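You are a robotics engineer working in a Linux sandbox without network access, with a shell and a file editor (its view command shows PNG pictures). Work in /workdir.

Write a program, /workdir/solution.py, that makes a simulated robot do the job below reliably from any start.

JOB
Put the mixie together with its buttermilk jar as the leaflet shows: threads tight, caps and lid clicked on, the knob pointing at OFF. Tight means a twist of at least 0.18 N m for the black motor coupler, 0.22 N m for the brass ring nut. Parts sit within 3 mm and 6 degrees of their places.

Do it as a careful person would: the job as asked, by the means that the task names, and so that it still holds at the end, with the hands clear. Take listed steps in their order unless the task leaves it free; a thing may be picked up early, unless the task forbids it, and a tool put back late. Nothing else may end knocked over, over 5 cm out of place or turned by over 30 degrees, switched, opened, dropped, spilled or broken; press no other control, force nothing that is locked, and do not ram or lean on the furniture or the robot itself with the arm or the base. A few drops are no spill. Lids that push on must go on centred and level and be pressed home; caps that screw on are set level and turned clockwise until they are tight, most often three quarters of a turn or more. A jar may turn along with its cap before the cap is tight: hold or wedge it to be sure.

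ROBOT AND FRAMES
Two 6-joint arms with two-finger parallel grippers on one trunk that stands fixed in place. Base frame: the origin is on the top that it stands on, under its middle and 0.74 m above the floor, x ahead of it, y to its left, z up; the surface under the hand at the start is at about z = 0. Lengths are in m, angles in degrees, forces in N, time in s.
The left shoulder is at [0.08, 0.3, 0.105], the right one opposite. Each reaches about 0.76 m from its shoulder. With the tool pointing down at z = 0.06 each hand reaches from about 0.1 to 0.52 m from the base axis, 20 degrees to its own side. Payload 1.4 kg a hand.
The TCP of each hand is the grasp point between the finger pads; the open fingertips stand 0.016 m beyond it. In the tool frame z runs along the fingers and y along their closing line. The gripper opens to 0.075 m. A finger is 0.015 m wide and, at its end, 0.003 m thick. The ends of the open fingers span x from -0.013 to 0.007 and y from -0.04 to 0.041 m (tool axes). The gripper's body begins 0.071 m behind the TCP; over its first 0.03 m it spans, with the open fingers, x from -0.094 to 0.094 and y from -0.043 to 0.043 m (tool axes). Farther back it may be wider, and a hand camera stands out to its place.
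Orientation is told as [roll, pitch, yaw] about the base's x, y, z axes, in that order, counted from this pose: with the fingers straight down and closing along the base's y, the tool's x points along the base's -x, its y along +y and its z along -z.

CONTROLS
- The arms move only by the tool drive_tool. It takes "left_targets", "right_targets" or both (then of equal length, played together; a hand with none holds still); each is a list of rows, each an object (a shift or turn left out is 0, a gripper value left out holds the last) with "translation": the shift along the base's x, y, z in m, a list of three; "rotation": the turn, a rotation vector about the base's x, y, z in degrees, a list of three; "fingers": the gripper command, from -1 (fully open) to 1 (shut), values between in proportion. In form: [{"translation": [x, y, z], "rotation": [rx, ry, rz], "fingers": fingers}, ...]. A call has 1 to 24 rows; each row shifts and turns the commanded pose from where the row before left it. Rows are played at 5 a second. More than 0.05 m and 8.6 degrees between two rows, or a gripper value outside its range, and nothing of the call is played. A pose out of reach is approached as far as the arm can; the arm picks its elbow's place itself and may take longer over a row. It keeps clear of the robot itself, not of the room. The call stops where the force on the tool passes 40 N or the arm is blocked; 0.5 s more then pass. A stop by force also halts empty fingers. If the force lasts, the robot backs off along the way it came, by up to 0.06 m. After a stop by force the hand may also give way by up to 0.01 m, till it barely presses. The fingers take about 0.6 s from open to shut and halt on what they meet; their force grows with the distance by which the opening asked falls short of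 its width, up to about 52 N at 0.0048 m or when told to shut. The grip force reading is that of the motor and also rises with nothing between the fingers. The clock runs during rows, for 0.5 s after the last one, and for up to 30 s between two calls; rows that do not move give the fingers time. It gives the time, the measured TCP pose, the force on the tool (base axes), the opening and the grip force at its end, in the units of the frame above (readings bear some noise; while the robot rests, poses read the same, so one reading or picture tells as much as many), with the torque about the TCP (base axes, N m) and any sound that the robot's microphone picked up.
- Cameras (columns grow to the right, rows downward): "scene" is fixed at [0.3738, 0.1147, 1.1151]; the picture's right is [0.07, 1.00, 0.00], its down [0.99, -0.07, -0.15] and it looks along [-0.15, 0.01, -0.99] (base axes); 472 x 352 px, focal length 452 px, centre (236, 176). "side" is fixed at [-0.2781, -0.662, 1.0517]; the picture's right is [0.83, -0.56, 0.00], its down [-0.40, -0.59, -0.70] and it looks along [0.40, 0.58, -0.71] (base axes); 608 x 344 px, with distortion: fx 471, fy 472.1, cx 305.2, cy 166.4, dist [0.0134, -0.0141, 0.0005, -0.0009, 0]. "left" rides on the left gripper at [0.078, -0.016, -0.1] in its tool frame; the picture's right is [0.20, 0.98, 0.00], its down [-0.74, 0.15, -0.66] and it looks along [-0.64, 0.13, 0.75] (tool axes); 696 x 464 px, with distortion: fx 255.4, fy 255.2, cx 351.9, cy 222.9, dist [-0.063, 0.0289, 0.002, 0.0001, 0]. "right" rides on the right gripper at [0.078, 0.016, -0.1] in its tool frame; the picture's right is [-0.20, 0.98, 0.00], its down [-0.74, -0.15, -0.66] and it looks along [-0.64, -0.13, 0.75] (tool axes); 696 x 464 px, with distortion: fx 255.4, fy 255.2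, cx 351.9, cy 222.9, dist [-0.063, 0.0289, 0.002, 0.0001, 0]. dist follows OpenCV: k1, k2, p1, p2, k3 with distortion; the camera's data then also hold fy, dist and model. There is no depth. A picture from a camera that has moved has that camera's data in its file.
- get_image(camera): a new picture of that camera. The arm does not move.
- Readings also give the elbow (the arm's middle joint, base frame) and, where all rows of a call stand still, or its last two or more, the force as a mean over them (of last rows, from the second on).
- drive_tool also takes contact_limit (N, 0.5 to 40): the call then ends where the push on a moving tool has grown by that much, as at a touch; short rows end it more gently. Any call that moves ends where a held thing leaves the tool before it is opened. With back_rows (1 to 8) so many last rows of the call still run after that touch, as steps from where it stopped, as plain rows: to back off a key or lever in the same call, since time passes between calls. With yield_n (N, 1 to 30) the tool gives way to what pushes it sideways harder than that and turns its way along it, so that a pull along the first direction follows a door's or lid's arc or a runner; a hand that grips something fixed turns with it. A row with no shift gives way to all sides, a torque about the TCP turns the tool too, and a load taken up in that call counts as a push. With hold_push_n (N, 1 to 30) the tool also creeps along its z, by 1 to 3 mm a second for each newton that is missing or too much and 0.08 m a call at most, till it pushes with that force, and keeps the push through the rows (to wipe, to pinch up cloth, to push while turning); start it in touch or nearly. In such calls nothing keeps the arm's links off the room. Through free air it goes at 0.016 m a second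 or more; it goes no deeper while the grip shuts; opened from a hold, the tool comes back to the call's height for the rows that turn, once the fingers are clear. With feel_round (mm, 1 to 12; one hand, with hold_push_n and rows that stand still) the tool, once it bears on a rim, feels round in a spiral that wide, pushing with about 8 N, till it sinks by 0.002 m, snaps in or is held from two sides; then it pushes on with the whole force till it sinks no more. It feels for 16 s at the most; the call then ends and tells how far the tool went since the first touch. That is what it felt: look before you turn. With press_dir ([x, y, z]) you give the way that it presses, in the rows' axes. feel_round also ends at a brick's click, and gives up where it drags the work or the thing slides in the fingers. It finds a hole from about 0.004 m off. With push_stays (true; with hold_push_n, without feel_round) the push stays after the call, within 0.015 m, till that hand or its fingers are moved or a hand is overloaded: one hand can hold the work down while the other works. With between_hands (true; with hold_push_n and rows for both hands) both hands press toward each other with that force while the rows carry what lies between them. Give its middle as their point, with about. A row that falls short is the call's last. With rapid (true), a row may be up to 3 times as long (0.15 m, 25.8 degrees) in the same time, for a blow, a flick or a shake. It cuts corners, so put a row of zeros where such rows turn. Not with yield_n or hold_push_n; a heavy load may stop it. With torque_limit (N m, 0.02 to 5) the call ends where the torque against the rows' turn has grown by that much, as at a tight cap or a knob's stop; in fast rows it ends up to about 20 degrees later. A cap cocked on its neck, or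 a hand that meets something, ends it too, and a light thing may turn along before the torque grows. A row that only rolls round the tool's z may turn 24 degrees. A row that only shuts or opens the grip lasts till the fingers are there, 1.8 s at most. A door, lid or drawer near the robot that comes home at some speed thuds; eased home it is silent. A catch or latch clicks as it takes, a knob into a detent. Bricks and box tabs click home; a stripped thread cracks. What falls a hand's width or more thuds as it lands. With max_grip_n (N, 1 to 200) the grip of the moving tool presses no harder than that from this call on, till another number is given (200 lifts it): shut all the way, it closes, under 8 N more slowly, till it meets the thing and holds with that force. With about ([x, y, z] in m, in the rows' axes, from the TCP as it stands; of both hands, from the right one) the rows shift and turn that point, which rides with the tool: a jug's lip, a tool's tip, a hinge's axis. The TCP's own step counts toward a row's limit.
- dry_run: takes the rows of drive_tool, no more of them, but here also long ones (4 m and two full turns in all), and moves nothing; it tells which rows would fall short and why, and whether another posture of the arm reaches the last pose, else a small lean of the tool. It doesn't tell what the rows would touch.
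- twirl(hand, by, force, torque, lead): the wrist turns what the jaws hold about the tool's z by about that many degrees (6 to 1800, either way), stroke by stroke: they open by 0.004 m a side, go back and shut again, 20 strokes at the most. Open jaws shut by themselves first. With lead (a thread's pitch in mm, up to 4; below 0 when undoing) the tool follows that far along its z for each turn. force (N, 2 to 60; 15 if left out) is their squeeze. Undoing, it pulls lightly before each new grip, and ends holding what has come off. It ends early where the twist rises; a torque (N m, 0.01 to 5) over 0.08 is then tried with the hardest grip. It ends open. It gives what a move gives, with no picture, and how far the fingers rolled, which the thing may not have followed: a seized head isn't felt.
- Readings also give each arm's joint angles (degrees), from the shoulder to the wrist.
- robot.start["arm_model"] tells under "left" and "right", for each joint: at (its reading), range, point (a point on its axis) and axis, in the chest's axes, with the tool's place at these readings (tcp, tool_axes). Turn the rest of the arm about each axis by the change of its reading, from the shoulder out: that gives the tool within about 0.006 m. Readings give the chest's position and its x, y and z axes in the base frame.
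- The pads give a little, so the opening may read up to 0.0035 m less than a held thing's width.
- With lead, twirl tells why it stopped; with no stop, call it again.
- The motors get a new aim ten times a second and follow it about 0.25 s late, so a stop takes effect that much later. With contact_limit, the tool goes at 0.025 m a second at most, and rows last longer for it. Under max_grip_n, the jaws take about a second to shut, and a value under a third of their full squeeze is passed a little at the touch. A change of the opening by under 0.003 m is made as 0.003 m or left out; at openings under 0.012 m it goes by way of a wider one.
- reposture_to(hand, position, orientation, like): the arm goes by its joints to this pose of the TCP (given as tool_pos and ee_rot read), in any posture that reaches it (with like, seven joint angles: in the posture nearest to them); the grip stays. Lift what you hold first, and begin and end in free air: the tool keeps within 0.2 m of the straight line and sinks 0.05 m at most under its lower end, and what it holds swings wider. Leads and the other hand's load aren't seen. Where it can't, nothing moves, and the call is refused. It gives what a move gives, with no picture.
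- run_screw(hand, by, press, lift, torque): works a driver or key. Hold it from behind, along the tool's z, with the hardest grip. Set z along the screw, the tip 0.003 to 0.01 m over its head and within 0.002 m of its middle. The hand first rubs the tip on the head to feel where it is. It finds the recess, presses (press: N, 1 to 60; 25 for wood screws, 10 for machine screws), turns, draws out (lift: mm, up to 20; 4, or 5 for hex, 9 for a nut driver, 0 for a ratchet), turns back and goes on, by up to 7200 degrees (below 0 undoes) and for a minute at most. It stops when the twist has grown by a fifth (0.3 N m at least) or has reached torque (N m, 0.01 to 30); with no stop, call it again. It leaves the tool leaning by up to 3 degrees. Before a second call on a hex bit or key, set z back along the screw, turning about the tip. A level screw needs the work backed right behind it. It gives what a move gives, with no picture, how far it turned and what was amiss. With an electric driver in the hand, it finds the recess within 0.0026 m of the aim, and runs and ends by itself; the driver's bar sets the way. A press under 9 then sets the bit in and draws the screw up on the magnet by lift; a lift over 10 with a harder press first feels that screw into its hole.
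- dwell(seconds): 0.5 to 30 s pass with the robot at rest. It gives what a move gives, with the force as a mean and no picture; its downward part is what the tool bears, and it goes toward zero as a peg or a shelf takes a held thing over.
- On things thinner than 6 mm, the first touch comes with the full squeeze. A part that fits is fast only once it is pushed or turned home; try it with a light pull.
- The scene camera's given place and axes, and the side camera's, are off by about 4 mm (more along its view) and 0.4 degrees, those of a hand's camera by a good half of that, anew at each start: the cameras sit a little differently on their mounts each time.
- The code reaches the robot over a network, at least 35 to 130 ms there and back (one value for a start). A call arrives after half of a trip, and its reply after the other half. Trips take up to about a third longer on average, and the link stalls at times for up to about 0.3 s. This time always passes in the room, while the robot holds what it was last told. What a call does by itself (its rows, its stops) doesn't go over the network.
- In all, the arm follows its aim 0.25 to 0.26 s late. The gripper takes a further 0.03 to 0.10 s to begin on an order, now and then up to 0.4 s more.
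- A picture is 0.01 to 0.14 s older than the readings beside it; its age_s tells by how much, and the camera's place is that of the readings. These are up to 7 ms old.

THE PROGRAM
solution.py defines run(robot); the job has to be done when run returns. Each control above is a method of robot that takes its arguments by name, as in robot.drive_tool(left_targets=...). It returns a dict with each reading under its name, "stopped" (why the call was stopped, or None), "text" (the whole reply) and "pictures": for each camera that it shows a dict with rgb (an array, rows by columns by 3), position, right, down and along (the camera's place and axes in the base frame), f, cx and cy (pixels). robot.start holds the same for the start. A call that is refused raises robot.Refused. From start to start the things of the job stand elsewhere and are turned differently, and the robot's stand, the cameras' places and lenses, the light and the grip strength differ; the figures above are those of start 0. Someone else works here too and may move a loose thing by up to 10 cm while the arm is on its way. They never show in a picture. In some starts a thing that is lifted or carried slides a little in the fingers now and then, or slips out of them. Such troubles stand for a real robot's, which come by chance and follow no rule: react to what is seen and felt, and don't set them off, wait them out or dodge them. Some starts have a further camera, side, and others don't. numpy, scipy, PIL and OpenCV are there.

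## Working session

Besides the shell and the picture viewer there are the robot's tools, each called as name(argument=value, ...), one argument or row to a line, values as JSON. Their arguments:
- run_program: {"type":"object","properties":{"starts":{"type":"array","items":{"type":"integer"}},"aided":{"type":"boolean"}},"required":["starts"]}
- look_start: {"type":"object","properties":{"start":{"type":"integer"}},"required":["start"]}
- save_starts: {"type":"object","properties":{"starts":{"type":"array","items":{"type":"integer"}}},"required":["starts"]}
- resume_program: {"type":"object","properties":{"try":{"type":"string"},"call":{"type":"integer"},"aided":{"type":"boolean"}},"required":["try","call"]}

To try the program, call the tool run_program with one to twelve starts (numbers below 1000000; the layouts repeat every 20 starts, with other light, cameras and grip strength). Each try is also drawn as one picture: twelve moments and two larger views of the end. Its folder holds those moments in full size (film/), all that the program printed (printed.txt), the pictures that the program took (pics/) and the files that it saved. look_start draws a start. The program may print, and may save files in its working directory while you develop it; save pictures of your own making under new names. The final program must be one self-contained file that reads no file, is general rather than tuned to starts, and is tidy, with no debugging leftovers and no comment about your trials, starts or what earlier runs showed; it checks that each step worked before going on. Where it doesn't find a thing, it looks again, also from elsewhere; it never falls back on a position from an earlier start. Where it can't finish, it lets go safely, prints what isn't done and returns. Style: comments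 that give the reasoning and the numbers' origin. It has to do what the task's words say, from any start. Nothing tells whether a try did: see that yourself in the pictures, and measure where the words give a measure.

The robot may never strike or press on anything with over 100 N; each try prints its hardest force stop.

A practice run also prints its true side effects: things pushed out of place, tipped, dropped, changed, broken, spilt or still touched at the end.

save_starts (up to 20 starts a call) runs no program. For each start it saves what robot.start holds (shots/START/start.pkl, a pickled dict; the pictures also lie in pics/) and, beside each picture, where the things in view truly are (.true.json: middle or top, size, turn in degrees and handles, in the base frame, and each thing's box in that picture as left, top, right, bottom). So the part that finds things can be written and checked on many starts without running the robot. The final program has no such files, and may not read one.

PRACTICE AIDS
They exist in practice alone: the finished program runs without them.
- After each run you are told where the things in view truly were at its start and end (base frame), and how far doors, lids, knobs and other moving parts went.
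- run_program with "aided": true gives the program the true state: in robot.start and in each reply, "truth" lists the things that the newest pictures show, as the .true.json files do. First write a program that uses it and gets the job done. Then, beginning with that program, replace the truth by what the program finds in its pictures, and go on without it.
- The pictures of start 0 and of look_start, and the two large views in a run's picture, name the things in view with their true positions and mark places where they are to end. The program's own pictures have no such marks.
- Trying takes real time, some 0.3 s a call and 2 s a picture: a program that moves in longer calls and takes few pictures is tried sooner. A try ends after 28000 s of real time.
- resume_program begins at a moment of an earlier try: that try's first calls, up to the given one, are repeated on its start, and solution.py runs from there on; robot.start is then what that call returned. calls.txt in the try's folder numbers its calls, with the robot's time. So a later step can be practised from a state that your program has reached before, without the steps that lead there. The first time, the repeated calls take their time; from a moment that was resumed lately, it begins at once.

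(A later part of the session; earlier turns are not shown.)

```bash
cd /workdir && cat src/p7_job.py
```

```text
# ---------------------------------------------------------------- putting it together

TIGHT = 0.36  # N m beyond the friction; the task asks for 0.18 and 0.22, and readings scatter by 0.05


class Undone(Failed):
    def __init__(self, name):
        super().__init__(f'the {name} has left its place')
        self.name = name


class Job(Handling):
    # ---- where a part goes

    def seat(self, name):
        """The part's final place, plumb under the mouth of its guide."""
        step = STEPS[name]
        return self.parts[step.base].pose()(step.seat + step.entry * Z) - step.entry * Z

    def seated(self, arm, name, grip, off=0):
        """The tool's pose with the part home, heading `off` degrees beside the arm as far as symmetry allows."""
        repeat, motor, p = STEPS[name].repeat, self.parts['motor'].pose(), self.seat(name)
        spin = wrap(arm.bearing(p) + off - tool_yaw(motor @ grip))
        if repeat:
            spin = repeat * round(spin / repeat)
        return Pose(motor.R @ turn(Z, spin), p) @ grip

    def goal(self, arm, rise=0.0, off=0):
        return self.seated(arm, arm.held.name, arm.held.local.inv(), off).shifted(rise * Z)

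    def miss(self, name):
        return self.parts[name].pose().p - self.seat(name)

    def on_guide(self, name):
        miss, step = self.miss(name), STEPS[name]
        return np.hypot(*miss[:2]) < 3 * MM and -4 * MM < miss[2] < max(step.entry - 2.5 * MM, step.rest + MM)

    def is_home(self, name):
        """Within less than the task allows, which leaves room for the cameras' error."""
        miss, step = self.miss(name), STEPS[name]
        R = self.parts['motor'].pose().R.T @ self.parts[name].pose().R
        twist = (heading(R[:, 0]) + step.repeat / 2) % step.repeat - step.repeat / 2 if step.repeat else 0
        dbg('HOME?', name, miss * 1e3, round(angle_between(R[:, 2], Z), 1), round(twist, 1))
        return max(np.hypot(*miss[:2]), abs(miss[2])) < 2.5 * MM and max(angle_between(R[:, 2], Z), abs(twist)) < 4

    # ---- fetching

    def best_grip(self, name, pose, push):
        """Cost, arm and grip of the easiest way to bring the part from `pose` to its seat."""
        step, options = STEPS[name], []
        for arm in self.arms:
            def goals(grip):
                home = self.seated(arm, name, grip)
                swung = [self.seated(arm, name, grip, off) for off in (-24, 24) if step.fit == 'thread']
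                return [home, home.shifted((step.entry + 4 * MM) * Z)] + swung

            cost, grip = self.plan(arm, name, pose, goals, step.leans, name == 'knob', push)
            options.append((cost + 20 * apart(arm.points[0], self.seat(name)), arm, grip))
        return min(options, key=lambda option: option[0])

    def relay(self, name):
        """One hand brings a part to a place from which the other can mount it."""
        pose, options = self.parts[name].pose(), []
        for spot in self.free_spots(name):
            onward = self.best_grip(name, Pose(self.parts['motor'].pose().R, spot), 0)[0]
            for arm in self.arms if onward < np.inf else ():
                cost, grip = self.plan(arm, name, pose, lambda g: [self.standing(arm, name, spot, g)], (8, 36), True)
                options.append((cost + onward, arm, grip, spot))
        _, arm, grip, spot = min(options, key=lambda option: option[0], default=[None] * 4)
        if grip is None:
            raise Failed(f'no hand can bring the {name} to its place')
        self.take(arm, name, grip)
        self.lift(arm)
        self.set_down(arm, [spot])

    def fetch(self, name):
        step = STEPS[name]
        push = step.push if self.on_guide(name) else 0.6 * step.push
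        for _ in range(2):
            _, arm, grip = self.best_grip(name, self.parts[name].pose(), push)
            if grip is not None:
                self.take(arm, name, grip)
                return arm
            self.relay(name)
        raise Failed(f'no hand can bring the {name} to its place')

    def holds_well(self, arm):
        """Whether the part still sits in the fingers so that it can be mounted."""
        step, grip = STEPS[arm.held.name], arm.held.local.inv()
        lean = np.degrees(np.arctan2(-grip.R[2, 0], -grip.R[2, 2]))
        least = step.leans[0] - (3 if step.fit == 'thread' else 8)
        return least < lean < step.leans[1] + 3 and arm.reach(self.goal(arm, step.entry)) is not None

    # ---- fitting

    def stand_by(self, arm):
        """The other hand watches the work from the side."""
        name, other = arm.held.name, self.other(arm)
        step = STEPS[name]
        target = self.seat(name) + max(step.entry, step.depth) * Z
        sweep = [(0, 0), (step.clear + 0.03, 0)] + [(0, -56), (0, 56)] * (step.fit == 'thread')
        postures = [arm.lean_to(self.goal(arm, rise, off)) for rise, off in sweep]
        in_jar = name == 'nut' or step.base == 'spindle'
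        eye = target + turn(Z, arm.bearing(target) - 90 * arm.sign) @ ([0.11, 0, 0.17] if in_jar else [0.17, 0, 0.1])
        self.travel(other, self.viewpoint(other, target, eye, postures), FULL_GAP)

    def present(self, arm):
        """Bring the held part right over its guide."""
        part, both = arm.held, [arm, self.other(arm)]
        name, step = part.name, STEPS[part.name]
        self.make_way(arm, self.goal(arm))
        self.travel(arm, arm.lean_to(self.goal(arm, step.clear + 0.025)))
        self.watch([arm], name, SLIP)
        if not self.holds_well(arm):
            raise Failed(f'the {name} has slid in the fingers')
        self.stand_by(arm)
        self.watch(both, name, SLIP)
        self.hoist(arm, self.goal(arm), ladder(step.clear + 0.025, step.entry + 0.008))
        self.watch(both, name, SLIP)
        for _ in range(4):
            self.settle(arm, self.goal(arm, step.entry + 4 * MM), 0.5 * MM, part.local.p)
            self.watch(both, name, SLIP)
            dbg('miss', self.miss(name) * 1e3)
            if np.hypot(*self.miss(name)[:2]) < 0.6 * MM:
                break

    def bear(self, arm, rises, forces, step=7 * MM):
        """Go through these heights over the seat while the held part exerts these forces."""
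        off = wrap(tool_yaw(arm.pose()) - arm.bearing(self.seat(arm.held.name)))
        goal = self.goal(arm, 0, off)
        return self.drive(arm, [arm.aim(goal.shifted(rise * Z), force, arm.held.local.p)
                                for rise, force in zip(rises, forces)], step=step)

    def lower(self, arm, push):
        """Feel the part down its guide: where it sticks, rock it and push harder. Tells the last push."""
        name, step = arm.held.name, STEPS[arm.held.name]
        floor = {'thread': step.rest, 'snap': -20 * MM}.get(step.fit, 0.8 * MM)
        most = np.clip(arm.strength(arm.q), 4, step.push)
        push, stuck = min(push, most), 0
        for _ in range(30):
            rise = self.miss(name)[2]
            lead = min(8 * MM, max(rise - step.rest, 0) + 4 * MM)
            self.bear(arm, np.linspace(rise, rise - lead, 4)[1:], [-push * Z] * 3)
            now = self.miss(name)[2]
            dbg('lower', self.miss(name) * 1e3, round(push), round(arm.force[2]))
            # The arm and its pads give, unread, by about 0.2 mm for each N.
            if now < floor - 0.2 * MM * push or step.fit == 'snap' and self.clicked:
                break
            if now > rise - 2.5 * MM:
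                stuck += 1
                # A hard push is only for a part that has found its guide.
                if stuck > 2 and push >= (most if now < step.entry - 1.5 * MM else 4):
                    break
                if stuck <= 2:
                    star = ring_of(1.5 * stuck, -4, 6)[[0, 3, 1, 4, 2, 5]]
                    self.bear(arm, [now] * 7, [*star, -4 * Z], step=25 * MM)
                push = min(most, push + 4 * (self.miss(name)[2] > now - 2.5 * MM))
        self.bear(arm, self.miss(name)[2] + np.array([0.08, 0.16]) * MM * push, [-push / 2 * Z, -Z])
        return push

    def insert(self, arm):
        """Lower the part until the cameras, too, show it as far down as it goes in the hand."""
        name, step, push = arm.held.name, STEPS[arm.held.name], 0
        for _ in range(3):
            push = self.lower(arm, push) + 6
            # The parts below have some play, and the motor may give way.
            for below in {step.base, 'motor'}:
                self.parts[below].loosen(spread([0.3, 0.3, 0.05], [0.05, 0.05, 0.3]))
            self.look([arm, self.other(arm)], name, SLIP)
            if not self.on_guide(name):
                raise Failed(f'the {name} does not enter its place')
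            if step.fit != 'tight' or self.miss(name)[2] < 1.2 * MM:
                break

    def sweep(self, arm, name, lean, end, by=8):
        """Tool poses round a mounted part, from the present heading to `end`."""
        base = Pose(None, self.seat(name) + self.miss(name)[2] * Z)
        return [base @ grips(name, yaw, lean)[0] for yaw in ladder(tool_yaw(arm.pose()), end, by)]

    def stroke(self, arm, name, lean, end, drag):
        """Turn the clamped part clockwise; tells whether it came tight. `drag` collects the free strokes' twist."""
        # With this light squeeze the pads slip before the thread can take harm.
        poses = self.sweep(arm, name, lean, end)
        reply = self.drive(arm, [arm.aim(pose, -3 * Z) for pose in poses], still=0, torque_limit=0.25)
        dbg('stroke', round(tool_yaw(arm.pose()) - end), arm.torque * 10, bool(reply['stopped']))
        if not reply['stopped'] and arm.torque[2] < np.median(drag) + TIGHT / 2:
            drag.append(arm.torque[2])
            return False
        for pose in self.sweep(arm, name, lean, end - 6, 2):  # each 2 degrees add up to 0.15 N m
            self.drive(arm, [arm.aim(pose, -2 * Z)], still=0, max_grip_n=48)
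            dbg('tighten', arm.torque * 10, round(tool_yaw(arm.pose()) - tool_yaw(pose), 1))
            if arm.torque[2] > np.median(drag) + TIGHT:
                return True
        return False

    def screw(self, arm):
        """Turn the part down its thread, stroke by stroke, till it is tight."""
        part, name = arm.held, arm.held.name
        half = next((half for half in range(56, 16, -8)
                     if all(arm.reach(self.goal(arm, 5 * MM, off)) is not None for off in (half, -half))), 16)
        first, last = arm.bearing(self.seat(name)) + np.array([half, -half])
        lean = angle_between(arm.pose().R[:, 2], -Z)
        arm.held = None
        part.attach(self.parts[STEPS[name].base])
        drag, was_tight = [0.1], False  # the thread's and the wrist's friction show as about 0.1 N m
        for _ in range(2800 // (2 * half)):  # the threads take 3 and 4 turns
            tight = self.stroke(arm, name, lean, last, drag)
            # The hand may have met something; only a twist that comes back after a new grip is the thread's.
            if tight and was_tight and tool_yaw(arm.pose()) > first - 35:
                return True
            was_tight = tight
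            self.slide(arm, [arm.pose()], gap=STEPS[name].width + 5 * MM)
            back = self.sweep(arm, name, lean, first)
            self.settle(arm, back[-1], 1.6 * MM, approach=back, hop=3 * MM)
            arm.rest(0.15)
            part.loosen(spread([0.1, 0.1, 0.7], 0.3))
            self.parts[STEPS[name].base].loosen(spread([0.1, 0.1, 0.03], [0.03, 0.03, 0.3]))
            self.look([arm, self.other(arm)], name)
            self.clamp(arm, name)
        return False

    def mount(self, name):
        """One try at a step, from wherever the part now is."""
        step, part = STEPS[name], self.parts[name]
        checkpoint(self, name)
        arm = part.parent if part.parent in self.arms else self.fetch(name)
        if not self.on_guide(name):
            self.clicked = False
            self.lift(arm)
            self.present(arm)
        else:
            self.stand_by(arm)
        checkpoint(self, name + ' over')
        self.insert(arm)
        checkpoint(self, name + ' down')
        # A click can go unheard; a part that has had the full push several times over is left to the cameras.
        fast = self.screw(arm) if step.fit == 'thread' else step.fit != 'snap' or self.clicked or self.attempt > 4
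        if step.fit == 'loose':
            part.correct(np.r_[arm.pose().R.T @ Z * -self.miss(name)[2], 0, 0, 0])  # it sinks as it is let go
        self.release(arm, name, self.parts[step.base])
        self.watch([arm, self.other(arm)], name, NUDGE)
        if not (self.is_home(name) and fast):
            raise Failed(f'the {name} is not home')
        if name == 'nut' and self.attempt < 5:  # in its last half turn it may drag the jar round
            self.seek_turn('jar')
            if not self.is_home('jar'):
                raise Undone('jar')

    # ---- the whole job

    def recover(self):
        """Get the hands free after a try that went wrong; a part that is badly held is set down."""
        for arm in self.arms:
            arm.trim = np.zeros(6)
            # What is on its guide stays there: pulling at it might lift or drag the whole mixie.
            if arm.held and (self.clicked or self.on_guide(arm.held.name)):
                self.release(arm, arm.held.name, self.parts[STEPS[arm.held.name].base])
            self.slide(arm, [arm.pose()], gap=arm.gap + 7 * MM if arm.shut and not arm.held else None, still=4)
            if self.clearance(arm, arm.q, self.posts(), []) < ROOM / 2:
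                self.rise(arm, 0.02)
        for arm in self.arms:
            if arm.held and not self.holds_well(arm):
                self.put_back(arm)

    def put_back(self, arm):
        home = self.homes[arm.held.name]
        self.set_down(arm, sorted(self.free_spots(arm.held.name), key=lambda spot: apart(spot, home)))

    def complete(self, name):
        trouble, self.clicked = None, False
        for self.attempt in range(len(SIDES)):
            try:
                if trouble:
                    self.recover()
                if isinstance(trouble, Missing) and self.parts[trouble.name].parent not in self.arms:
                    self.find(trouble.name)
                if isinstance(trouble, Undone):
                    self.mount(trouble.name)
                self.mount(name)
                return
            except Failed as error:
                print(f'{name}: {error}')
                trouble = error
        raise trouble

    def retire(self):
        """Let go of everything and take the hands away."""
        for arm in sorted(self.arms, key=lambda arm: bool(arm.held)):
            try:
                self.recover()
                if arm.held:
                    self.put_back(arm)
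                self.park(arm)
            except (Failed, self.robot.Refused) as error:
                print(f'The {arm.side} hand is not put away: {error}.')


def run(robot):
    job, to_do = Job(robot), list(STEPS)
    try:
        job.survey()
        while to_do:
            job.complete(to_do[0])
            to_do.pop(0)
        print('The mixie is put together.')
    except (Failed, robot.Refused) as error:
        print(f'Not done: {", ".join(to_do)} ({error}).')
    job.retire()
```

```bash
cd /workdir && cat src/p6_handling.py
```

```text
# ---------------------------------------------------------------- the leaflet

class Step:
    """One picture of the leaflet. Lengths are given in mm, as measured on the parts.

    fit: 'loose' drops into place, 'thread' is screwed, 'tight' is pushed on, 'snap' also clicks.
    base, seat: the part that this one is centred on, and its place in that part's frame.
    entry: how far over its seat it first meets its guide; rest: where it stops if merely set down;
    clear: from where up it is free of everything.
    width, depth: the size between the pads, and how far over the part's bottom the fingers end.
    squeeze: grip force in N. leans: the range of tool leans that leaves the hand room.
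    repeat: the turn after which the part looks the same again (0: any).
    """

    def __init__(self, fit, base, seat, entry, rest, clear, width, depth, squeeze, leans=(8, 36), repeat=0):
        self.fit, self.base, self.squeeze, self.leans, self.repeat = fit, base, squeeze, leans, repeat
        self.seat = (np.array(seat) if np.ndim(seat) else seat * Z) * MM
        self.entry, self.rest, self.clear, self.width, self.depth = np.array([entry, rest, clear, width, depth]) * MM
        self.push = {'loose': 12, 'thread': 4}.get(fit, 30)  # N at the most; push fits take up to about 25


STEPS = {
    'shield': Step('loose', 'motor', 100, 17, 0, 17, 37.8, 1.5, 20),
    'coupler': Step('thread', 'motor', 108, 9, 4, 9, 32, 6, 25),
    'spindle': Step('loose', 'motor', 119, 8, 0, 8, 8, 24, 30),
    'foot': Step('loose', 'motor', 100, 54, 0, 94, 28.4, 47, 50, repeat=120),
    'seal': Step('tight', 'foot', 44, 21, 19, 51, 51.8, 0, 40),
    'jar': Step('loose', 'foot', 48.7, 15.3, 0, 46, 3, 48, 50, repeat=360),
    'nut': Step('thread', 'foot', 52, 13, 6, 65, 43.6, 4, 25, (16, 20)),
    'spacer': Step('loose', 'spindle', 46, 30, 0, 52, 20, 1.5, 20, (18, 30)),
    'whipper': Step('loose', 'spindle', 54, 22, 0, 44, 17.6, 5, 25, (18, 32)),
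    'cap': Step('snap', 'spindle', 66, 10, 2, 32, 22, 3, 45, (20, 40)),
    'lid': Step('snap', 'jar', 62, 6, 2, 6, 36, 17, 50, (20, 40)),
    'stopper': Step('snap', 'lid', 19.5, 8, 2, 8, 31.8, 9.5, 45, (20, 40)),
    'knob': Step('snap', 'motor', (KNOB_X, 0, PANEL_Z), 10, 2.5, 10, 36, 4, 45, repeat=360),
}
JAR_SLOPE = 9.5  # degrees by which the jar's wall widens upward
TRAY_LEAN = 38  # beyond this lean the hand's camera would come down on a tray's rim
SIDES = (0, 0, 60, -60, 0, 95, -95, 30)  # from which side each new try at a step prefers to take the part
SLIP = spread([2.5, 0.2, 2.5], [0.5, 5, 0.5])  # between the pads a part can slide and swivel
NUDGE = spread([1.5, 1.5, 3], 2.5)  # a part that is let go may sink and settle


def tool_yaw(pose):
    return wrap(heading(pose.R[:, 1]) - 90)


def grips(name, yaw, lean):
    """Tool poses in the part's frame. The jar is too wide for the fingers and is taken by its wall."""
    # A leaning fingertip dips by its 6 mm half width.
    grip = hand_at(Z * (STEPS[name].depth + (1 + 6 * np.sin(np.radians(lean))) * MM), yaw, lean)
    if name != 'jar':
        return [grip]
    ahead, aside = turn(Z, yaw)[:, :2].T
    return [grip.turned(turn(ahead, -s * JAR_SLOPE), grip(TIP)).shifted(s * 55.5 * MM * aside) for s in (1, -1)]


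# ---------------------------------------------------------------- finding, taking and setting down

class Handling(Bench):
    def __init__(self, robot):
        super().__init__(robot)
        self.homes, self.attempt = {}, 0

    def outlooks(self, everywhere):
        """Postures from which the hands' cameras overlook the table, 30 mm over the highest loose thing."""
        views = [(0.38, 0.42, 0), (0.23, 0.44, 0), (0.25, 0.27, -45), (0.37, 0.16, 0), (0.24, 0.1, 0)]
        if everywhere:
            views += [(0.2, 0.15, -100), (0.22, 0.46, 100), (0.42, 0.3, -70), (0.42, 0.3, 70), (0.3, 0.3, 0)]
        for arm in self.arms:
            for x, y, yaw in views:
                yield arm, arm.lean_to(hand_at(np.array([x, arm.sign * y, 0.15]), arm.sign * yaw, 0))

    def look_from(self, arm, q, names):
        self.make_way(arm, arm.model(q)[0])
        self.travel(arm, q, None if arm.held else FULL_GAP)
        self.pictures, self.agreement = [self.snap(arm)], {}
        found = self.scan(self.pictures[0], names)
        self.refit(names[0])
        return found

    def survey(self):
        for arm in self.arms:
            self.hoist(arm, arm.pose(), [0.15 - arm.tip()[2]])
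        for arm, q in self.outlooks(False):
            self.look_from(arm, q, list(SHAPES))
        for name in SHAPES:
            if name not in self.parts:
                self.find(name)
        self.homes = {name: self.parts[name].pose().p for name in STEPS}

    def find(self, name):
        """Seek a part that is not where it was: in the last pictures, then from elsewhere."""
        dbg('FIND', name)
        last = self.parts[name].pose().p if name in self.parts else np.zeros(3)
        views = [(arm, arm.q) for arm in self.arms if apart(arm.tip(), last) < 0.2]
        views += sorted(self.outlooks(True), key=lambda v: apart(v[0].nominal(v[1]).p, last) + bool(v[0].held))
        for arm, q in views:
            if self.clearance(arm, q, self.posts(), []) > ROOM / 2 and self.look_from(arm, q, [name]):
                return
        raise Missing(name, 'is nowhere to be seen')

    def watch(self, arms, name, doubt=None):
        """Look, follow up the things that were moved, and give up the present move if it depends on one."""
        self.look(arms, name, doubt)
        needed = [name, 'motor']
        strays = {n: self.parts[n].pose().p for n in self.loose()
                  if self.agreement.get(n, 1) < (0.55 if n in needed else 0.3) * USUAL[n]}
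        unseen = list(strays)
        for picture in self.pictures:
            found = self.scan(picture, unseen, 0.14)
            unseen = [n for n in unseen if n not in found]
        if len(unseen) < len(strays):
            self.refit(name)
        for n in needed:
            if n in strays and apart(strays[n], self.parts[n].pose().p) > 5 * MM:
                raise Failed(f'the {n} was moved')
        for n in needed[:1 + (apart(arms[0].tip(), self.parts['motor'].pose().p) < 0.03)]:
            if self.agreement.get(n, 1) < 0.3 * USUAL[n]:
                raise Missing(n)

    def plan(self, arm, name, pose, goals, leans, cramped, push=0):
        """Cost and pose of the easiest grip on the part at `pose` that also reaches `goals(grip)`.

        Where the first goal is `cramped`, the hand's room is checked there as well.
        """
        mounted = pose.p[2] > 0.09
        posts = self.posts(self.parts if mounted else [name])
        gap = STEPS[name].width + 12 * MM
        best, found = np.inf, None
        liked = SIDES[self.attempt]
        for lean in range(leans[0], min(leans[1], 90 if mounted else TRAY_LEAN) + 1, 2):
            for off in sorted(range(-105, 106, 15), key=abs):
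                for grip in grips(name, arm.bearing(pose.p) + off - heading(pose.R[:, 0]), lean):
                    ends = goals(grip)
                    askew = wrap(tool_yaw(ends[0]) - arm.bearing(ends[0].p))
                    cost = lean / 4 + ((off - liked) / 60) ** 2 + (askew / 30) ** 2
                    qs = []
                    for target in ends + [(pose @ grip).shifted((0.012 if mounted else 0.03) * Z), pose @ grip]:
                        qs.append(arm.reach(target) if cost < best else None)
                        if qs[-1] is None or arm.beyond(qs[-1]) > -np.radians(2):
                            break
                    else:
                        free = self.clearance(arm, np.array(qs[-2:] + qs[:cramped]), posts, [], table=False, gap=gap)
                        cost += np.maximum(15 - free / MM, 0).sum() / 3 + 0.4 * max(push - arm.strength(qs[0]), 0)
                        if free.min() > 2 * MM and cost < best:
                            best, found = cost, grip
        return best, found

    def opening(self, name):
        """The gap that frees a part. Round the nut, the jar leaves the fingers next to no room."""
        mounted = self.parts[name].pose().p[2] > 0.035
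        return STEPS[name].width + (16 if not mounted else 5 if name == 'nut' else 10) * MM

    def clamp(self, arm, name):
        step = STEPS[name]
        self.drive(arm, [], gap=0, still=4, max_grip_n=step.squeeze)
        if not max(step.width - 7 * MM, 0.7 * MM) < arm.gap < step.width + 3 * MM:
            self.drive(arm, [], gap=self.opening(name), still=4)
            raise Failed(f'the fingers do not close on the {name}')

    def take(self, arm, name, grip):
        step, part, gap = STEPS[name], self.parts[name], self.opening(name)
        dbg('grip', name, arm.side, round(tool_yaw(part.pose() @ grip)), round(angle_between(grip.R[:, 2], -Z)))
        top = size_of(name)[1] - step.depth
        hover = self.headroom(arm, part.pose() @ grip, top + 0.03, gap=gap)
        self.make_way(arm, part.pose() @ grip)
        self.travel(arm, arm.lean_to((part.pose() @ grip).shifted(hover * Z)), gap)
        self.watch([arm], name, NUDGE)
        self.hoist(arm, part.pose() @ grip, ladder(hover, top + 7 * MM, 20 * MM))
        self.watch([arm], name)
        self.settle(arm, (part.pose() @ grip).shifted(4 * MM * Z), 3 * MM)
        self.watch([arm], name)
        self.settle(arm, part.pose() @ grip, 0.8 * MM)
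        self.clamp(arm, name)
        arm.held, arm.held_gap = part, arm.gap
        part.attach(arm)
        # The pads centre the part and stand it square between them.
        part.loosen(spread([0.4, 2, 0.3], [2, 0.7, 2]))
        if name != 'jar':
            up = part.local.R[:, 2]
            square = Pose(swing(up, up * [1, 0, 1]) @ part.local.R, part.local.p * [1, 0, 1])
            part.expect(square, spread([99, 0.3, 99], [0.5, 99, 5]))

    def lift(self, arm):
        self.rise(arm, 0.035)
        self.watch([arm], arm.held.name, SLIP)

    def release(self, arm, name, onto):
        part, arm.held = self.parts[name], None
        part.attach(onto)
        part.loosen(spread([0.7, 0.7, 1], 1.5))
        self.slide(arm, [arm.pose()], gap=self.opening(name), still=4)
        self.rise(arm, size_of(name)[1] - STEPS[name].depth + 0.02)

    def free_spots(self, name):
        """Places on the trays that other parts have left; those of the rings have pegs."""
        radius = size_of(name)[0]
        posts = np.vstack([self.posts([name])] + [(*self.homes[n][:2], 0.015, 0) for n in ('seal', 'spacer')])
        for home in self.homes.values():
            middle = np.mean([p for p in self.homes.values() if apart(p, home) < 0.25], 0)
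            # A part's place is at least 35 mm from its tray's rim; a wider part is set farther in.
            spot = home + unit((middle - home) * [1, 1, 0]) * 1.5 * max(radius - 0.03, 0)
            if (np.hypot(*(posts[:, :2] - spot[:2]).T) - posts[:, 2]).min() > radius + 0.012:
                yield spot

    def standing(self, arm, name, spot, grip, off=0):
        """The tool pose that stands a part on `spot`; one with a marked side is turned as it will be needed."""
        spin = heading(self.parts['motor'].pose().R[:, 0])
        if STEPS[name].repeat != 360:
            spin = arm.bearing(spot) - tool_yaw(grip)
        return Pose(turn(Z, spin + off), spot) @ grip

    def set_down(self, arm, spots):
        """Stand the held part on the first of these places where the hand has room."""
        part = arm.held
        for spot, off in itertools.product(spots, (0, 25, -25, 50, -50)):
            q = arm.reach(self.standing(arm, part.name, spot, part.local.inv(), off))
            if q is not None and self.clearance(arm, q, self.posts(), [], table=False, gap=arm.gap + 0.012) > 0:
                break
        else:
            raise Failed(f'there is no room to set the {part.name} down')
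        self.make_way(arm, arm.model(q)[0])
        self.travel(arm, arm.lean_to(arm.model(q)[0].shifted(0.035 * Z)))
        self.look([arm], part.name, SLIP)
        # The last 5 mm only load the soft joints, by about 3 N.
        self.hoist(arm, self.standing(arm, part.name, spot, part.local.inv(), off), ladder(0.03, -0.005, 6 * MM))
        self.release(arm, part.name, None)
        self.watch([arm], part.name, NUDGE)
```

```bash
cd /workdir && cat src/p5_bench.py
```

```text
# ---------------------------------------------------------------- moving and looking

ROOM = 25 * MM  # kept free round a travelling arm; it trails and sags by up to 10 mm
# Height and its leeway: the motor stands on the table, two parts sit on pegs, the others on a tray's floor.
LEVELS = dict.fromkeys(SHAPES, (4 * MM, 3 * MM))
LEVELS.update(motor=(0, 0.3 * MM), seal=(9 * MM, 5 * MM), spacer=(9 * MM, 5 * MM))
# How well the outline of a part that is in its place agrees with a picture.
USUAL = dict.fromkeys(SHAPES, 0.8)
USUAL.update(jar=0.55, foot=0.62, motor=0.7, spindle=0.72, whipper=0.72, cap=0.72, lid=0.72)


class Missing(Failed):
    def __init__(self, name, why='is not where it was'):
        super().__init__(f'the {name} {why}')
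        self.name = name


class Bench:
    """The robot and the things round it: safe moves, and looks that keep the belief right."""

    def __init__(self, robot):
        self.robot = robot
        self.belief = Belief()
        self.left, self.right = self.arms = [Arm(self.belief, robot.start, side) for side in ('left', 'right')]
        self.parts, self.pictures, self.agreement, self.clicked = {}, [], {}, False

    def other(self, arm):
        return self.right if arm is self.left else self.left

    def listen(self, reply):
        self.clicked |= any(sound in reply['text'].partition('heard:')[2] for sound in ('snap', 'click'))
        return reply

    # ---- looking

    def snap(self, arm):
        reply = self.listen(self.robot.get_image(camera=arm.side))
        return Picture(reply['pictures'][arm.side], arm.camera, arm.fingers)

    def solids(self):
        return list(self.parts.values()) + [body for arm in self.arms for body in [arm.hand] + arm.fingers]

    def look(self, arms, name, doubt=None):
        """Take pictures and correct the belief by the parts nearby.

        With `doubt`, the named part may have jumped by that much; that is believed only where it
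        explains the pictures clearly better.
        """
        self.pictures = [self.snap(arm) for arm in arms]
        before = self.belief.snapshot()
        best = self.refit(name).get(name, 1) + 0.07, self.agreement, self.belief.snapshot()
        for scale in () if doubt is None else (1, 2.5):
            if scale == 1 or best[0] < 0.8 * USUAL[name]:
                self.belief.restore(before)
                self.parts[name].loosen(scale * doubt)
                if self.refit(name).get(name, 0) > best[0]:
                    best = self.agreement[name], self.agreement, self.belief.snapshot()
                    dbg('JUMP', name, scale)
        self.agreement = best[1]
        self.belief.restore(best[2])

    def refit(self, first):
        near = [part for name, part in sorted(self.parts.items(), key=lambda item: item[0] != first)
                if min(np.linalg.norm(part.pose().p - p.camera.pose().p) for p in self.pictures) < 0.38]
        self.agreement = self.belief.fit(self.pictures, near, self.solids())
        return self.agreement

    def seek_turn(self, name):
        """Try a part at all turns nearby in the last pictures; on a round one, only small marks show it."""
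        part, scores = self.parts[name], {}
        start = part.local
        for angle in np.arange(-60, 61) * 0.75:  # about two pixels apart
            part.local = start @ Pose(turn(Z, angle))
            scores[angle] = sum((o.agreement() - 0.25) * len(o.uv) for picture in self.pictures
                                for o in self.belief.outlines(picture, [part], self.solids()))
        scores[0] += 6  # so many edge points may agree by chance
        dbg('TURN', max(scores, key=scores.get), np.percentile(list(scores.values()), [50, 90, 100]) - scores[0])
        part.local = start @ Pose(turn(Z, max(scores, key=scores.get)))
        part.loosen(spread(0, [0, 0, 1]))
        self.refit(name)

    def loose(self):
        return [name for name, part in self.parts.items() if part.parent is None]

    def scan(self, picture, names, within=np.inf):
        """Seek these parts by their looks alone, no farther than `within` from their last places."""
        camera = picture.camera
        solids = [solid for solid in self.solids() if solid.name not in names]
        found = []
        for name in names:
            level, leeway = LEVELS[name]
            for agreement, pose in sightings(picture, name, level, solids):
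                J = camera.jacobian(pose.p)[2]
                off = (pose.p[2] - level) ** 2 / (leeway ** 2 + J @ self.belief.P @ J + (4 * MM) ** 2)
                if name not in self.parts or apart(pose.p, self.parts[name].pose().p) < within:
                    found.append((agreement / USUAL[name] - 0.03 * off, name, pose, camera.pose().inv() @ pose))
        taken = {n: self.parts[n].pose() for n in self.loose() if n not in names and self.agreement.get(n, 1) > 0.4}
        for quality, name, pose, relative in sorted(found, key=lambda f: -f[0]):
            if quality < 0.72 or name in taken or any(
                    apart(pose.p, other.p) < 0.8 * (size_of(name)[0] + size_of(n)[0]) for n, other in taken.items()):
                continue
            dbg('sight', name, round(quality, 2), pose.p * 1e3, round(heading(pose.R[:, 0])))
            taken[name] = pose
            if not self.recognise(name, camera, camera.pose() @ relative):
                self.adopt(name, camera, relative)
        return [name for name in names if name in taken]

    def recognise(self, name, camera, pose):
        """Take in a sighting if the arm's errors explain it; they don't if the part has been moved."""
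        part = self.parts.get(name)
        if part is None or part.parent is not None:
            return False
        H = (part.jacobian(pose.p) - camera.jacobian(pose.p))[:3]
        sight = pose.p - camera.pose().p
        noise = (2 * MM) ** 2 * np.eye(3) + 0.04 ** 2 * np.outer(sight, sight)
        miss = pose.p - part.pose().p
        if miss @ np.linalg.solve(H @ self.belief.P @ H.T + noise, miss) > 20:
            return False
        self.belief.update(H, miss, noise)
        return True

    def adopt(self, name, camera, relative):
        """Start afresh with a part that stands upright where this camera sees it."""
        dbg('adopt', name)
        if name not in self.parts:
            self.parts[name] = Body(self.belief, name, SHAPES[name], None, Pose(), spread(0, 0))
        part, sight = self.parts[name], np.r_[relative.p, 0, 0, 0]
        part.reset(camera, relative, spread(1.5, 5))
        self.belief.P[part.index, part.index] += 0.05 ** 2 * np.outer(sight, sight)
        part.attach(None)
        level, leeway = LEVELS[name]
        upright = Pose(swing(part.local.R[:, 2], Z) @ part.local.R, [*part.local.p[:2], level])
        part.expect(upright, spread([999, 999, leeway / MM], [0.3, 0.3, 999]))

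    # ---- free room

    def posts(self, ignore=()):
        """Upright cylinders (x, y, radius, top) that cover all that stands on the table."""
        posts = [(0, 0, 0.06, 2.0)] + [(*arm.points[0][:2], 0.055, 0.14) for arm in self.arms]  # trunk, shoulders
        for name, part in self.parts.items():
            if name in ignore or part.parent in self.arms:
                continue
            pose = part.pose()
            radius, height = size_of(name) / MM
            own = {'motor': [(0, 0, 82, 40), (0, 0, 78, 65), (0, 0, 74, 100), (0, 0, 56, 117), (KNOB_X, 0, 48, 35)]
                   + [(x, y, 49, 100) for x in (-28, 28) for y in (-28, 28)],
                   'jar': [(0, 0, 60, 68), (0, -72, 12, 56), (0, -92, 12, 56)],
                   'foot': [(0, 0, 52, 47), (0, 0, 15, 65)], 'spindle': [(0, 0, 16, 15), (0, 0, 5, 76)],
                   'lid': [(0, 0, 62, 13), (0, 0, 17, 27)]}.get(name, [(0, 0, radius, height)])
            for x, y, r, top in np.array(own) * MM:
                p = pose([x, y, top])
                posts.append((p[0], p[1], r, p[2]))
        return np.array(posts)

    def clearance(self, arm, q, posts, others=None, table=True, **shape):
        """Free room round the arm for a batch of joint readings; `others` lists postures of the other arm."""
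        c, r = arm.balls(q, **shape)
        side = np.hypot(c[..., :1] - posts[:, 0], c[..., 1:2] - posts[:, 1]) - posts[:, 2]
        over = c[..., 2:] - posts[:, 3]
        free = (np.hypot(np.maximum(side, 0), np.maximum(over, 0)) + np.minimum(np.maximum(side, over), 0)).min(-1)
        # The leaflet leans on the wall beyond the trays.
        free = np.minimum(free, 0.87 * (0.555 - c[..., 0]) + 0.49 * np.minimum(c[..., 2], 0.25))
        if table:
            free = np.minimum(free, c[..., 2])
        for posture in [self.other(arm).q] if others is None else others:
            oc, orad = self.other(arm).balls(posture)
            between = np.sqrt(np.maximum((c * c).sum(-1)[..., None] + (oc * oc).sum(-1) - 2 * c @ oc.T, 0)) - orad
            free = np.minimum(free, between.min(-1))
        return (free - r).min(-1)

    def minimise(self, cost, start, sd, count, rounds):
        """Random search that narrows down round its best tries."""
        best = np.array([start])
        for k in range(rounds):
            tries = best[self.belief.random.integers(len(best), size=count)]
            if k < 2:
                tries = tries + self.belief.random.normal(size=tries.shape) * sd / (1 + k)
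            else:
                a, b = (best[self.belief.random.integers(len(best), size=count)] for _ in range(2))
                tries = tries + 0.6 * (a - b) + self.belief.random.normal(size=tries.shape) * sd * 0.7 ** (k + 2)
            tries = np.concatenate([best, tries])
            best = tries[np.argsort(cost(tries))[:count // 8]]
        return best[0]

    def route(self, arm, goal):
        """Joint readings along a way to `goal` that keeps clear of everything."""
        posts = self.posts()
        ends = np.array([arm.q, goal])
        f = np.linspace(0, 1, 25)[:, None]
        blend = np.hstack([(1 - f) ** 3, 3 * f * (1 - f) ** 2, 3 * f * f * (1 - f), f ** 3])
        at_ends = self.clearance(arm, ends, posts) - 2 * MM
        tips = [arm.nominal(q).p for q in ends]

        def paths(vias):
            q = blend[:, [0, 3]] @ ends + blend[:, 1:3] @ vias
            return np.clip(q, np.minimum(arm.limits[:, 0], arm.q), np.maximum(arm.limits[:, 1], arm.q))

        def lack(q):
            R, t = arm.links(q)[-1]
            tcp = R @ arm.tool0.p + t
            wanted = np.minimum(*(c + 0.3 * np.linalg.norm(tcp - p, axis=-1) for c, p in zip(at_ends, tips)))
            return np.maximum(np.minimum(wanted, ROOM) - self.clearance(arm, q, posts), 0)

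        def cost(vias):
            q = paths(vias)
            return np.linalg.norm(np.diff(q, axis=1), axis=-1).sum(1) + 60 * lack(q).sum(1)

        vias = np.linspace(*ends, 4)[1:3]
        for width in (1, 1.6, 2.5):
            if lack(paths(vias)).max() > (0 if width == 1 else 4 * MM):
                vias = self.minimise(cost, vias, width * np.radians([10, 20, 20, 25, 8, 8]), 48, 7)
        if lack(paths(vias)).max() > 15 * MM:
            raise Failed(f'no clear way for the {arm.side} arm')
        return paths(vias)

    # ---- moving

    def play(self, arm, rows, **options):
        reply = self.listen(self.robot.drive_tool(**{arm.side + '_targets': rows}, **options))
        for each in self.arms:
            each.take(reply)
        return reply

    def drive(self, arm, readings, gap=None, still=2, step=30 * MM, **options):
        """Command the tool through these poses, given as they would be read.

        Two still rows at the end let the soft joints settle to about 1 mm.
        """
        rows = []
        for pose in readings:
            d = pose.minus(arm.command)
            n = int(max(np.linalg.norm(d[:3]) / step, np.linalg.norm(d[3:]) / np.radians(8.4))) + 1
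            rows += [{'translation': (d[:3] / n).tolist(), 'rotation': np.degrees(d[3:] / n).tolist()}] * n
            arm.command = pose
        rows += [{'translation': [0, 0, 0]}] * still
        if gap is not None:
            rows[0] = dict(rows[0], fingers=float(np.clip(1 - 2 * gap / FULL_GAP, -1, 1)))
            arm.shut = gap == 0
        for first in range(0, len(rows), 24):
            reply = self.play(arm, rows[first:first + 24], **options)
            if reply['stopped']:
                arm.command = arm.read
            if arm.held and arm.gap < max(0.4 * arm.held_gap, arm.held_gap - 8 * MM):
                self.lose(arm)
            if reply['stopped']:
                if 'torque_limit' not in options:
                    raise Failed(f'the {arm.side} arm was stopped: {reply["stopped"]}')
                break
        return reply

    def lose(self, arm):
        part, arm.held = arm.held, None
        part.reset(None, Pose(None, part.pose().p * [1, 1, 0]), spread(0, 0))
        raise Missing(part.name, 'slipped out of the fingers')

    def slide(self, arm, targets, **options):
        """Straight moves through true tool poses."""
        return self.drive(arm, [arm.aim(target) for target in targets], **options)

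    def hoist(self, arm, pose, rises, **options):
        """Move straight up or down through these heights over `pose`."""
        return self.slide(arm, [arm.model(arm.lean_to(pose.shifted(r * Z)))[0] for r in rises], **options)

    def headroom(self, arm, pose, least, **shape):
        """How far over `pose` the hand and its load are clear of the things round them."""
        rises, free = least + np.arange(0, 0.1, 0.01), []
        for rise in rises:
            free.append(self.clearance(arm, arm.lean_to(pose.shifted(rise * Z)), self.posts(), [], **shape))
            if free[-1] > 0.8 * ROOM:
                break
        return rises[np.argmax(np.array(free) > min(max(free) - 4 * MM, 0.8 * ROOM))]

    def rise(self, arm, least):
        start = arm.pose()
        height = self.headroom(arm, start, least)
        self.hoist(arm, start, ladder(0, height))
        if arm.tip()[2] - start(TIP)[2] < height - 16 * MM:
            self.slide(arm, [arm.pose()])
            raise Failed(f'the {arm.side} hand is caught')

    def park(self, arm):
        self.travel(arm, arm.lean_to(hand_at(np.array([0.25, arm.sign * 0.52, 0.2]), arm.sign * 50, 20)))

    def make_way(self, arm, target):
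        """Park the other arm if it stands near the way to `target`."""
        ways = [np.linspace(arm.q, arm.lean_to(target.shifted(rise * Z)), 6)[2:] for rise in (0, 0.08)]
        if self.clearance(arm, np.vstack(ways), self.posts()[:1], table=False).min() < 1.4 * ROOM:
            self.park(self.other(arm))

    def travel(self, arm, q, gap=None):
        """Go to these joint readings, round whatever is in the way."""
        arm.trim = np.zeros(6)
        for _ in range(3):
            poses = [arm.read]
            way = [arm.nominal(k) for k in self.route(arm, q)]
            for pose, following in zip(way[1:], way[2:]):
                d = following.minus(poses[-1])
                if np.linalg.norm(d[:3]) > 30 * MM or np.linalg.norm(d[3:]) > np.radians(8.4):
                    poses.append(pose)
            self.drive(arm, poses[1:] + way[-1:], gap)
            miss = arm.read.minus(arm.command)
            if np.linalg.norm(miss[:3]) < 12 * MM and np.linalg.norm(miss[3:]) < np.radians(4):
                arm.rest(0 if arm.held else 0.2)
                return
            arm.command = arm.read
        raise Failed(f'the {arm.side} arm does not get to where it is sent')

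    def settle(self, arm, target, within, point=TIP, approach=None, hop=8 * MM):
        """In free air, work a point of the tool onto its place.

        Each try comes down from above, so that the joints' friction acts as it will on the way further down.
        """
        descent = [target.shifted(share * hop * Z) for share in (1, 0.62, 0.31, 0)]
        for way in [approach or descent] + [descent] * 4:
            self.slide(arm, way, step=15 * MM)
            shift = target(point) - arm.pose()(point)
            twist = target.minus(arm.pose())[3:]
            dbg('settle', shift * 1e3, np.degrees(twist))
            if np.linalg.norm(shift + arm.trim[:3]) > 14 * MM:
                raise Failed(f'something is in the {arm.side} hand\'s way')
            good = np.linalg.norm(shift * [1, 1, 0.6]) < within and np.linalg.norm(twist) < np.radians(1)
            arm.trim += (0.3 if good else 0.85) * np.r_[shift - np.cross(twist, target.R @ point), twist]
            if good:
                break

    def viewpoint(self, arm, target, eye, others=None):
        """Joint readings that put the camera near `eye` with `target` in view beside the fingers."""
        posts = self.posts()
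        camera = arm.tool0 @ arm.mount

        def cost(q):
            R, t = arm.links(q)[-1]
            p = R @ camera.p + t
            seen = unit(np.einsum('ki,kij->kj', target - p, R @ camera.R))
            across, down = np.arctan2(seen[:, :2], seen[:, 2:]).T
            lack = np.maximum(ROOM + 8 * MM - self.clearance(arm, q, posts, others), 0)
            return (((p - eye) ** 2).sum(1) / 0.025 ** 2 + (across / 0.4) ** 4 + ((down + 0.46) / 0.06) ** 2
                    + lack / MM + 300 * np.maximum(arm.beyond(q) + 0.03, 0) + 0.3 * ((q - arm.q) ** 2).sum(1))

        return self.minimise(cost, arm.q, np.radians([30, 30, 30, 40, 30, 60]), 320, 22)
```

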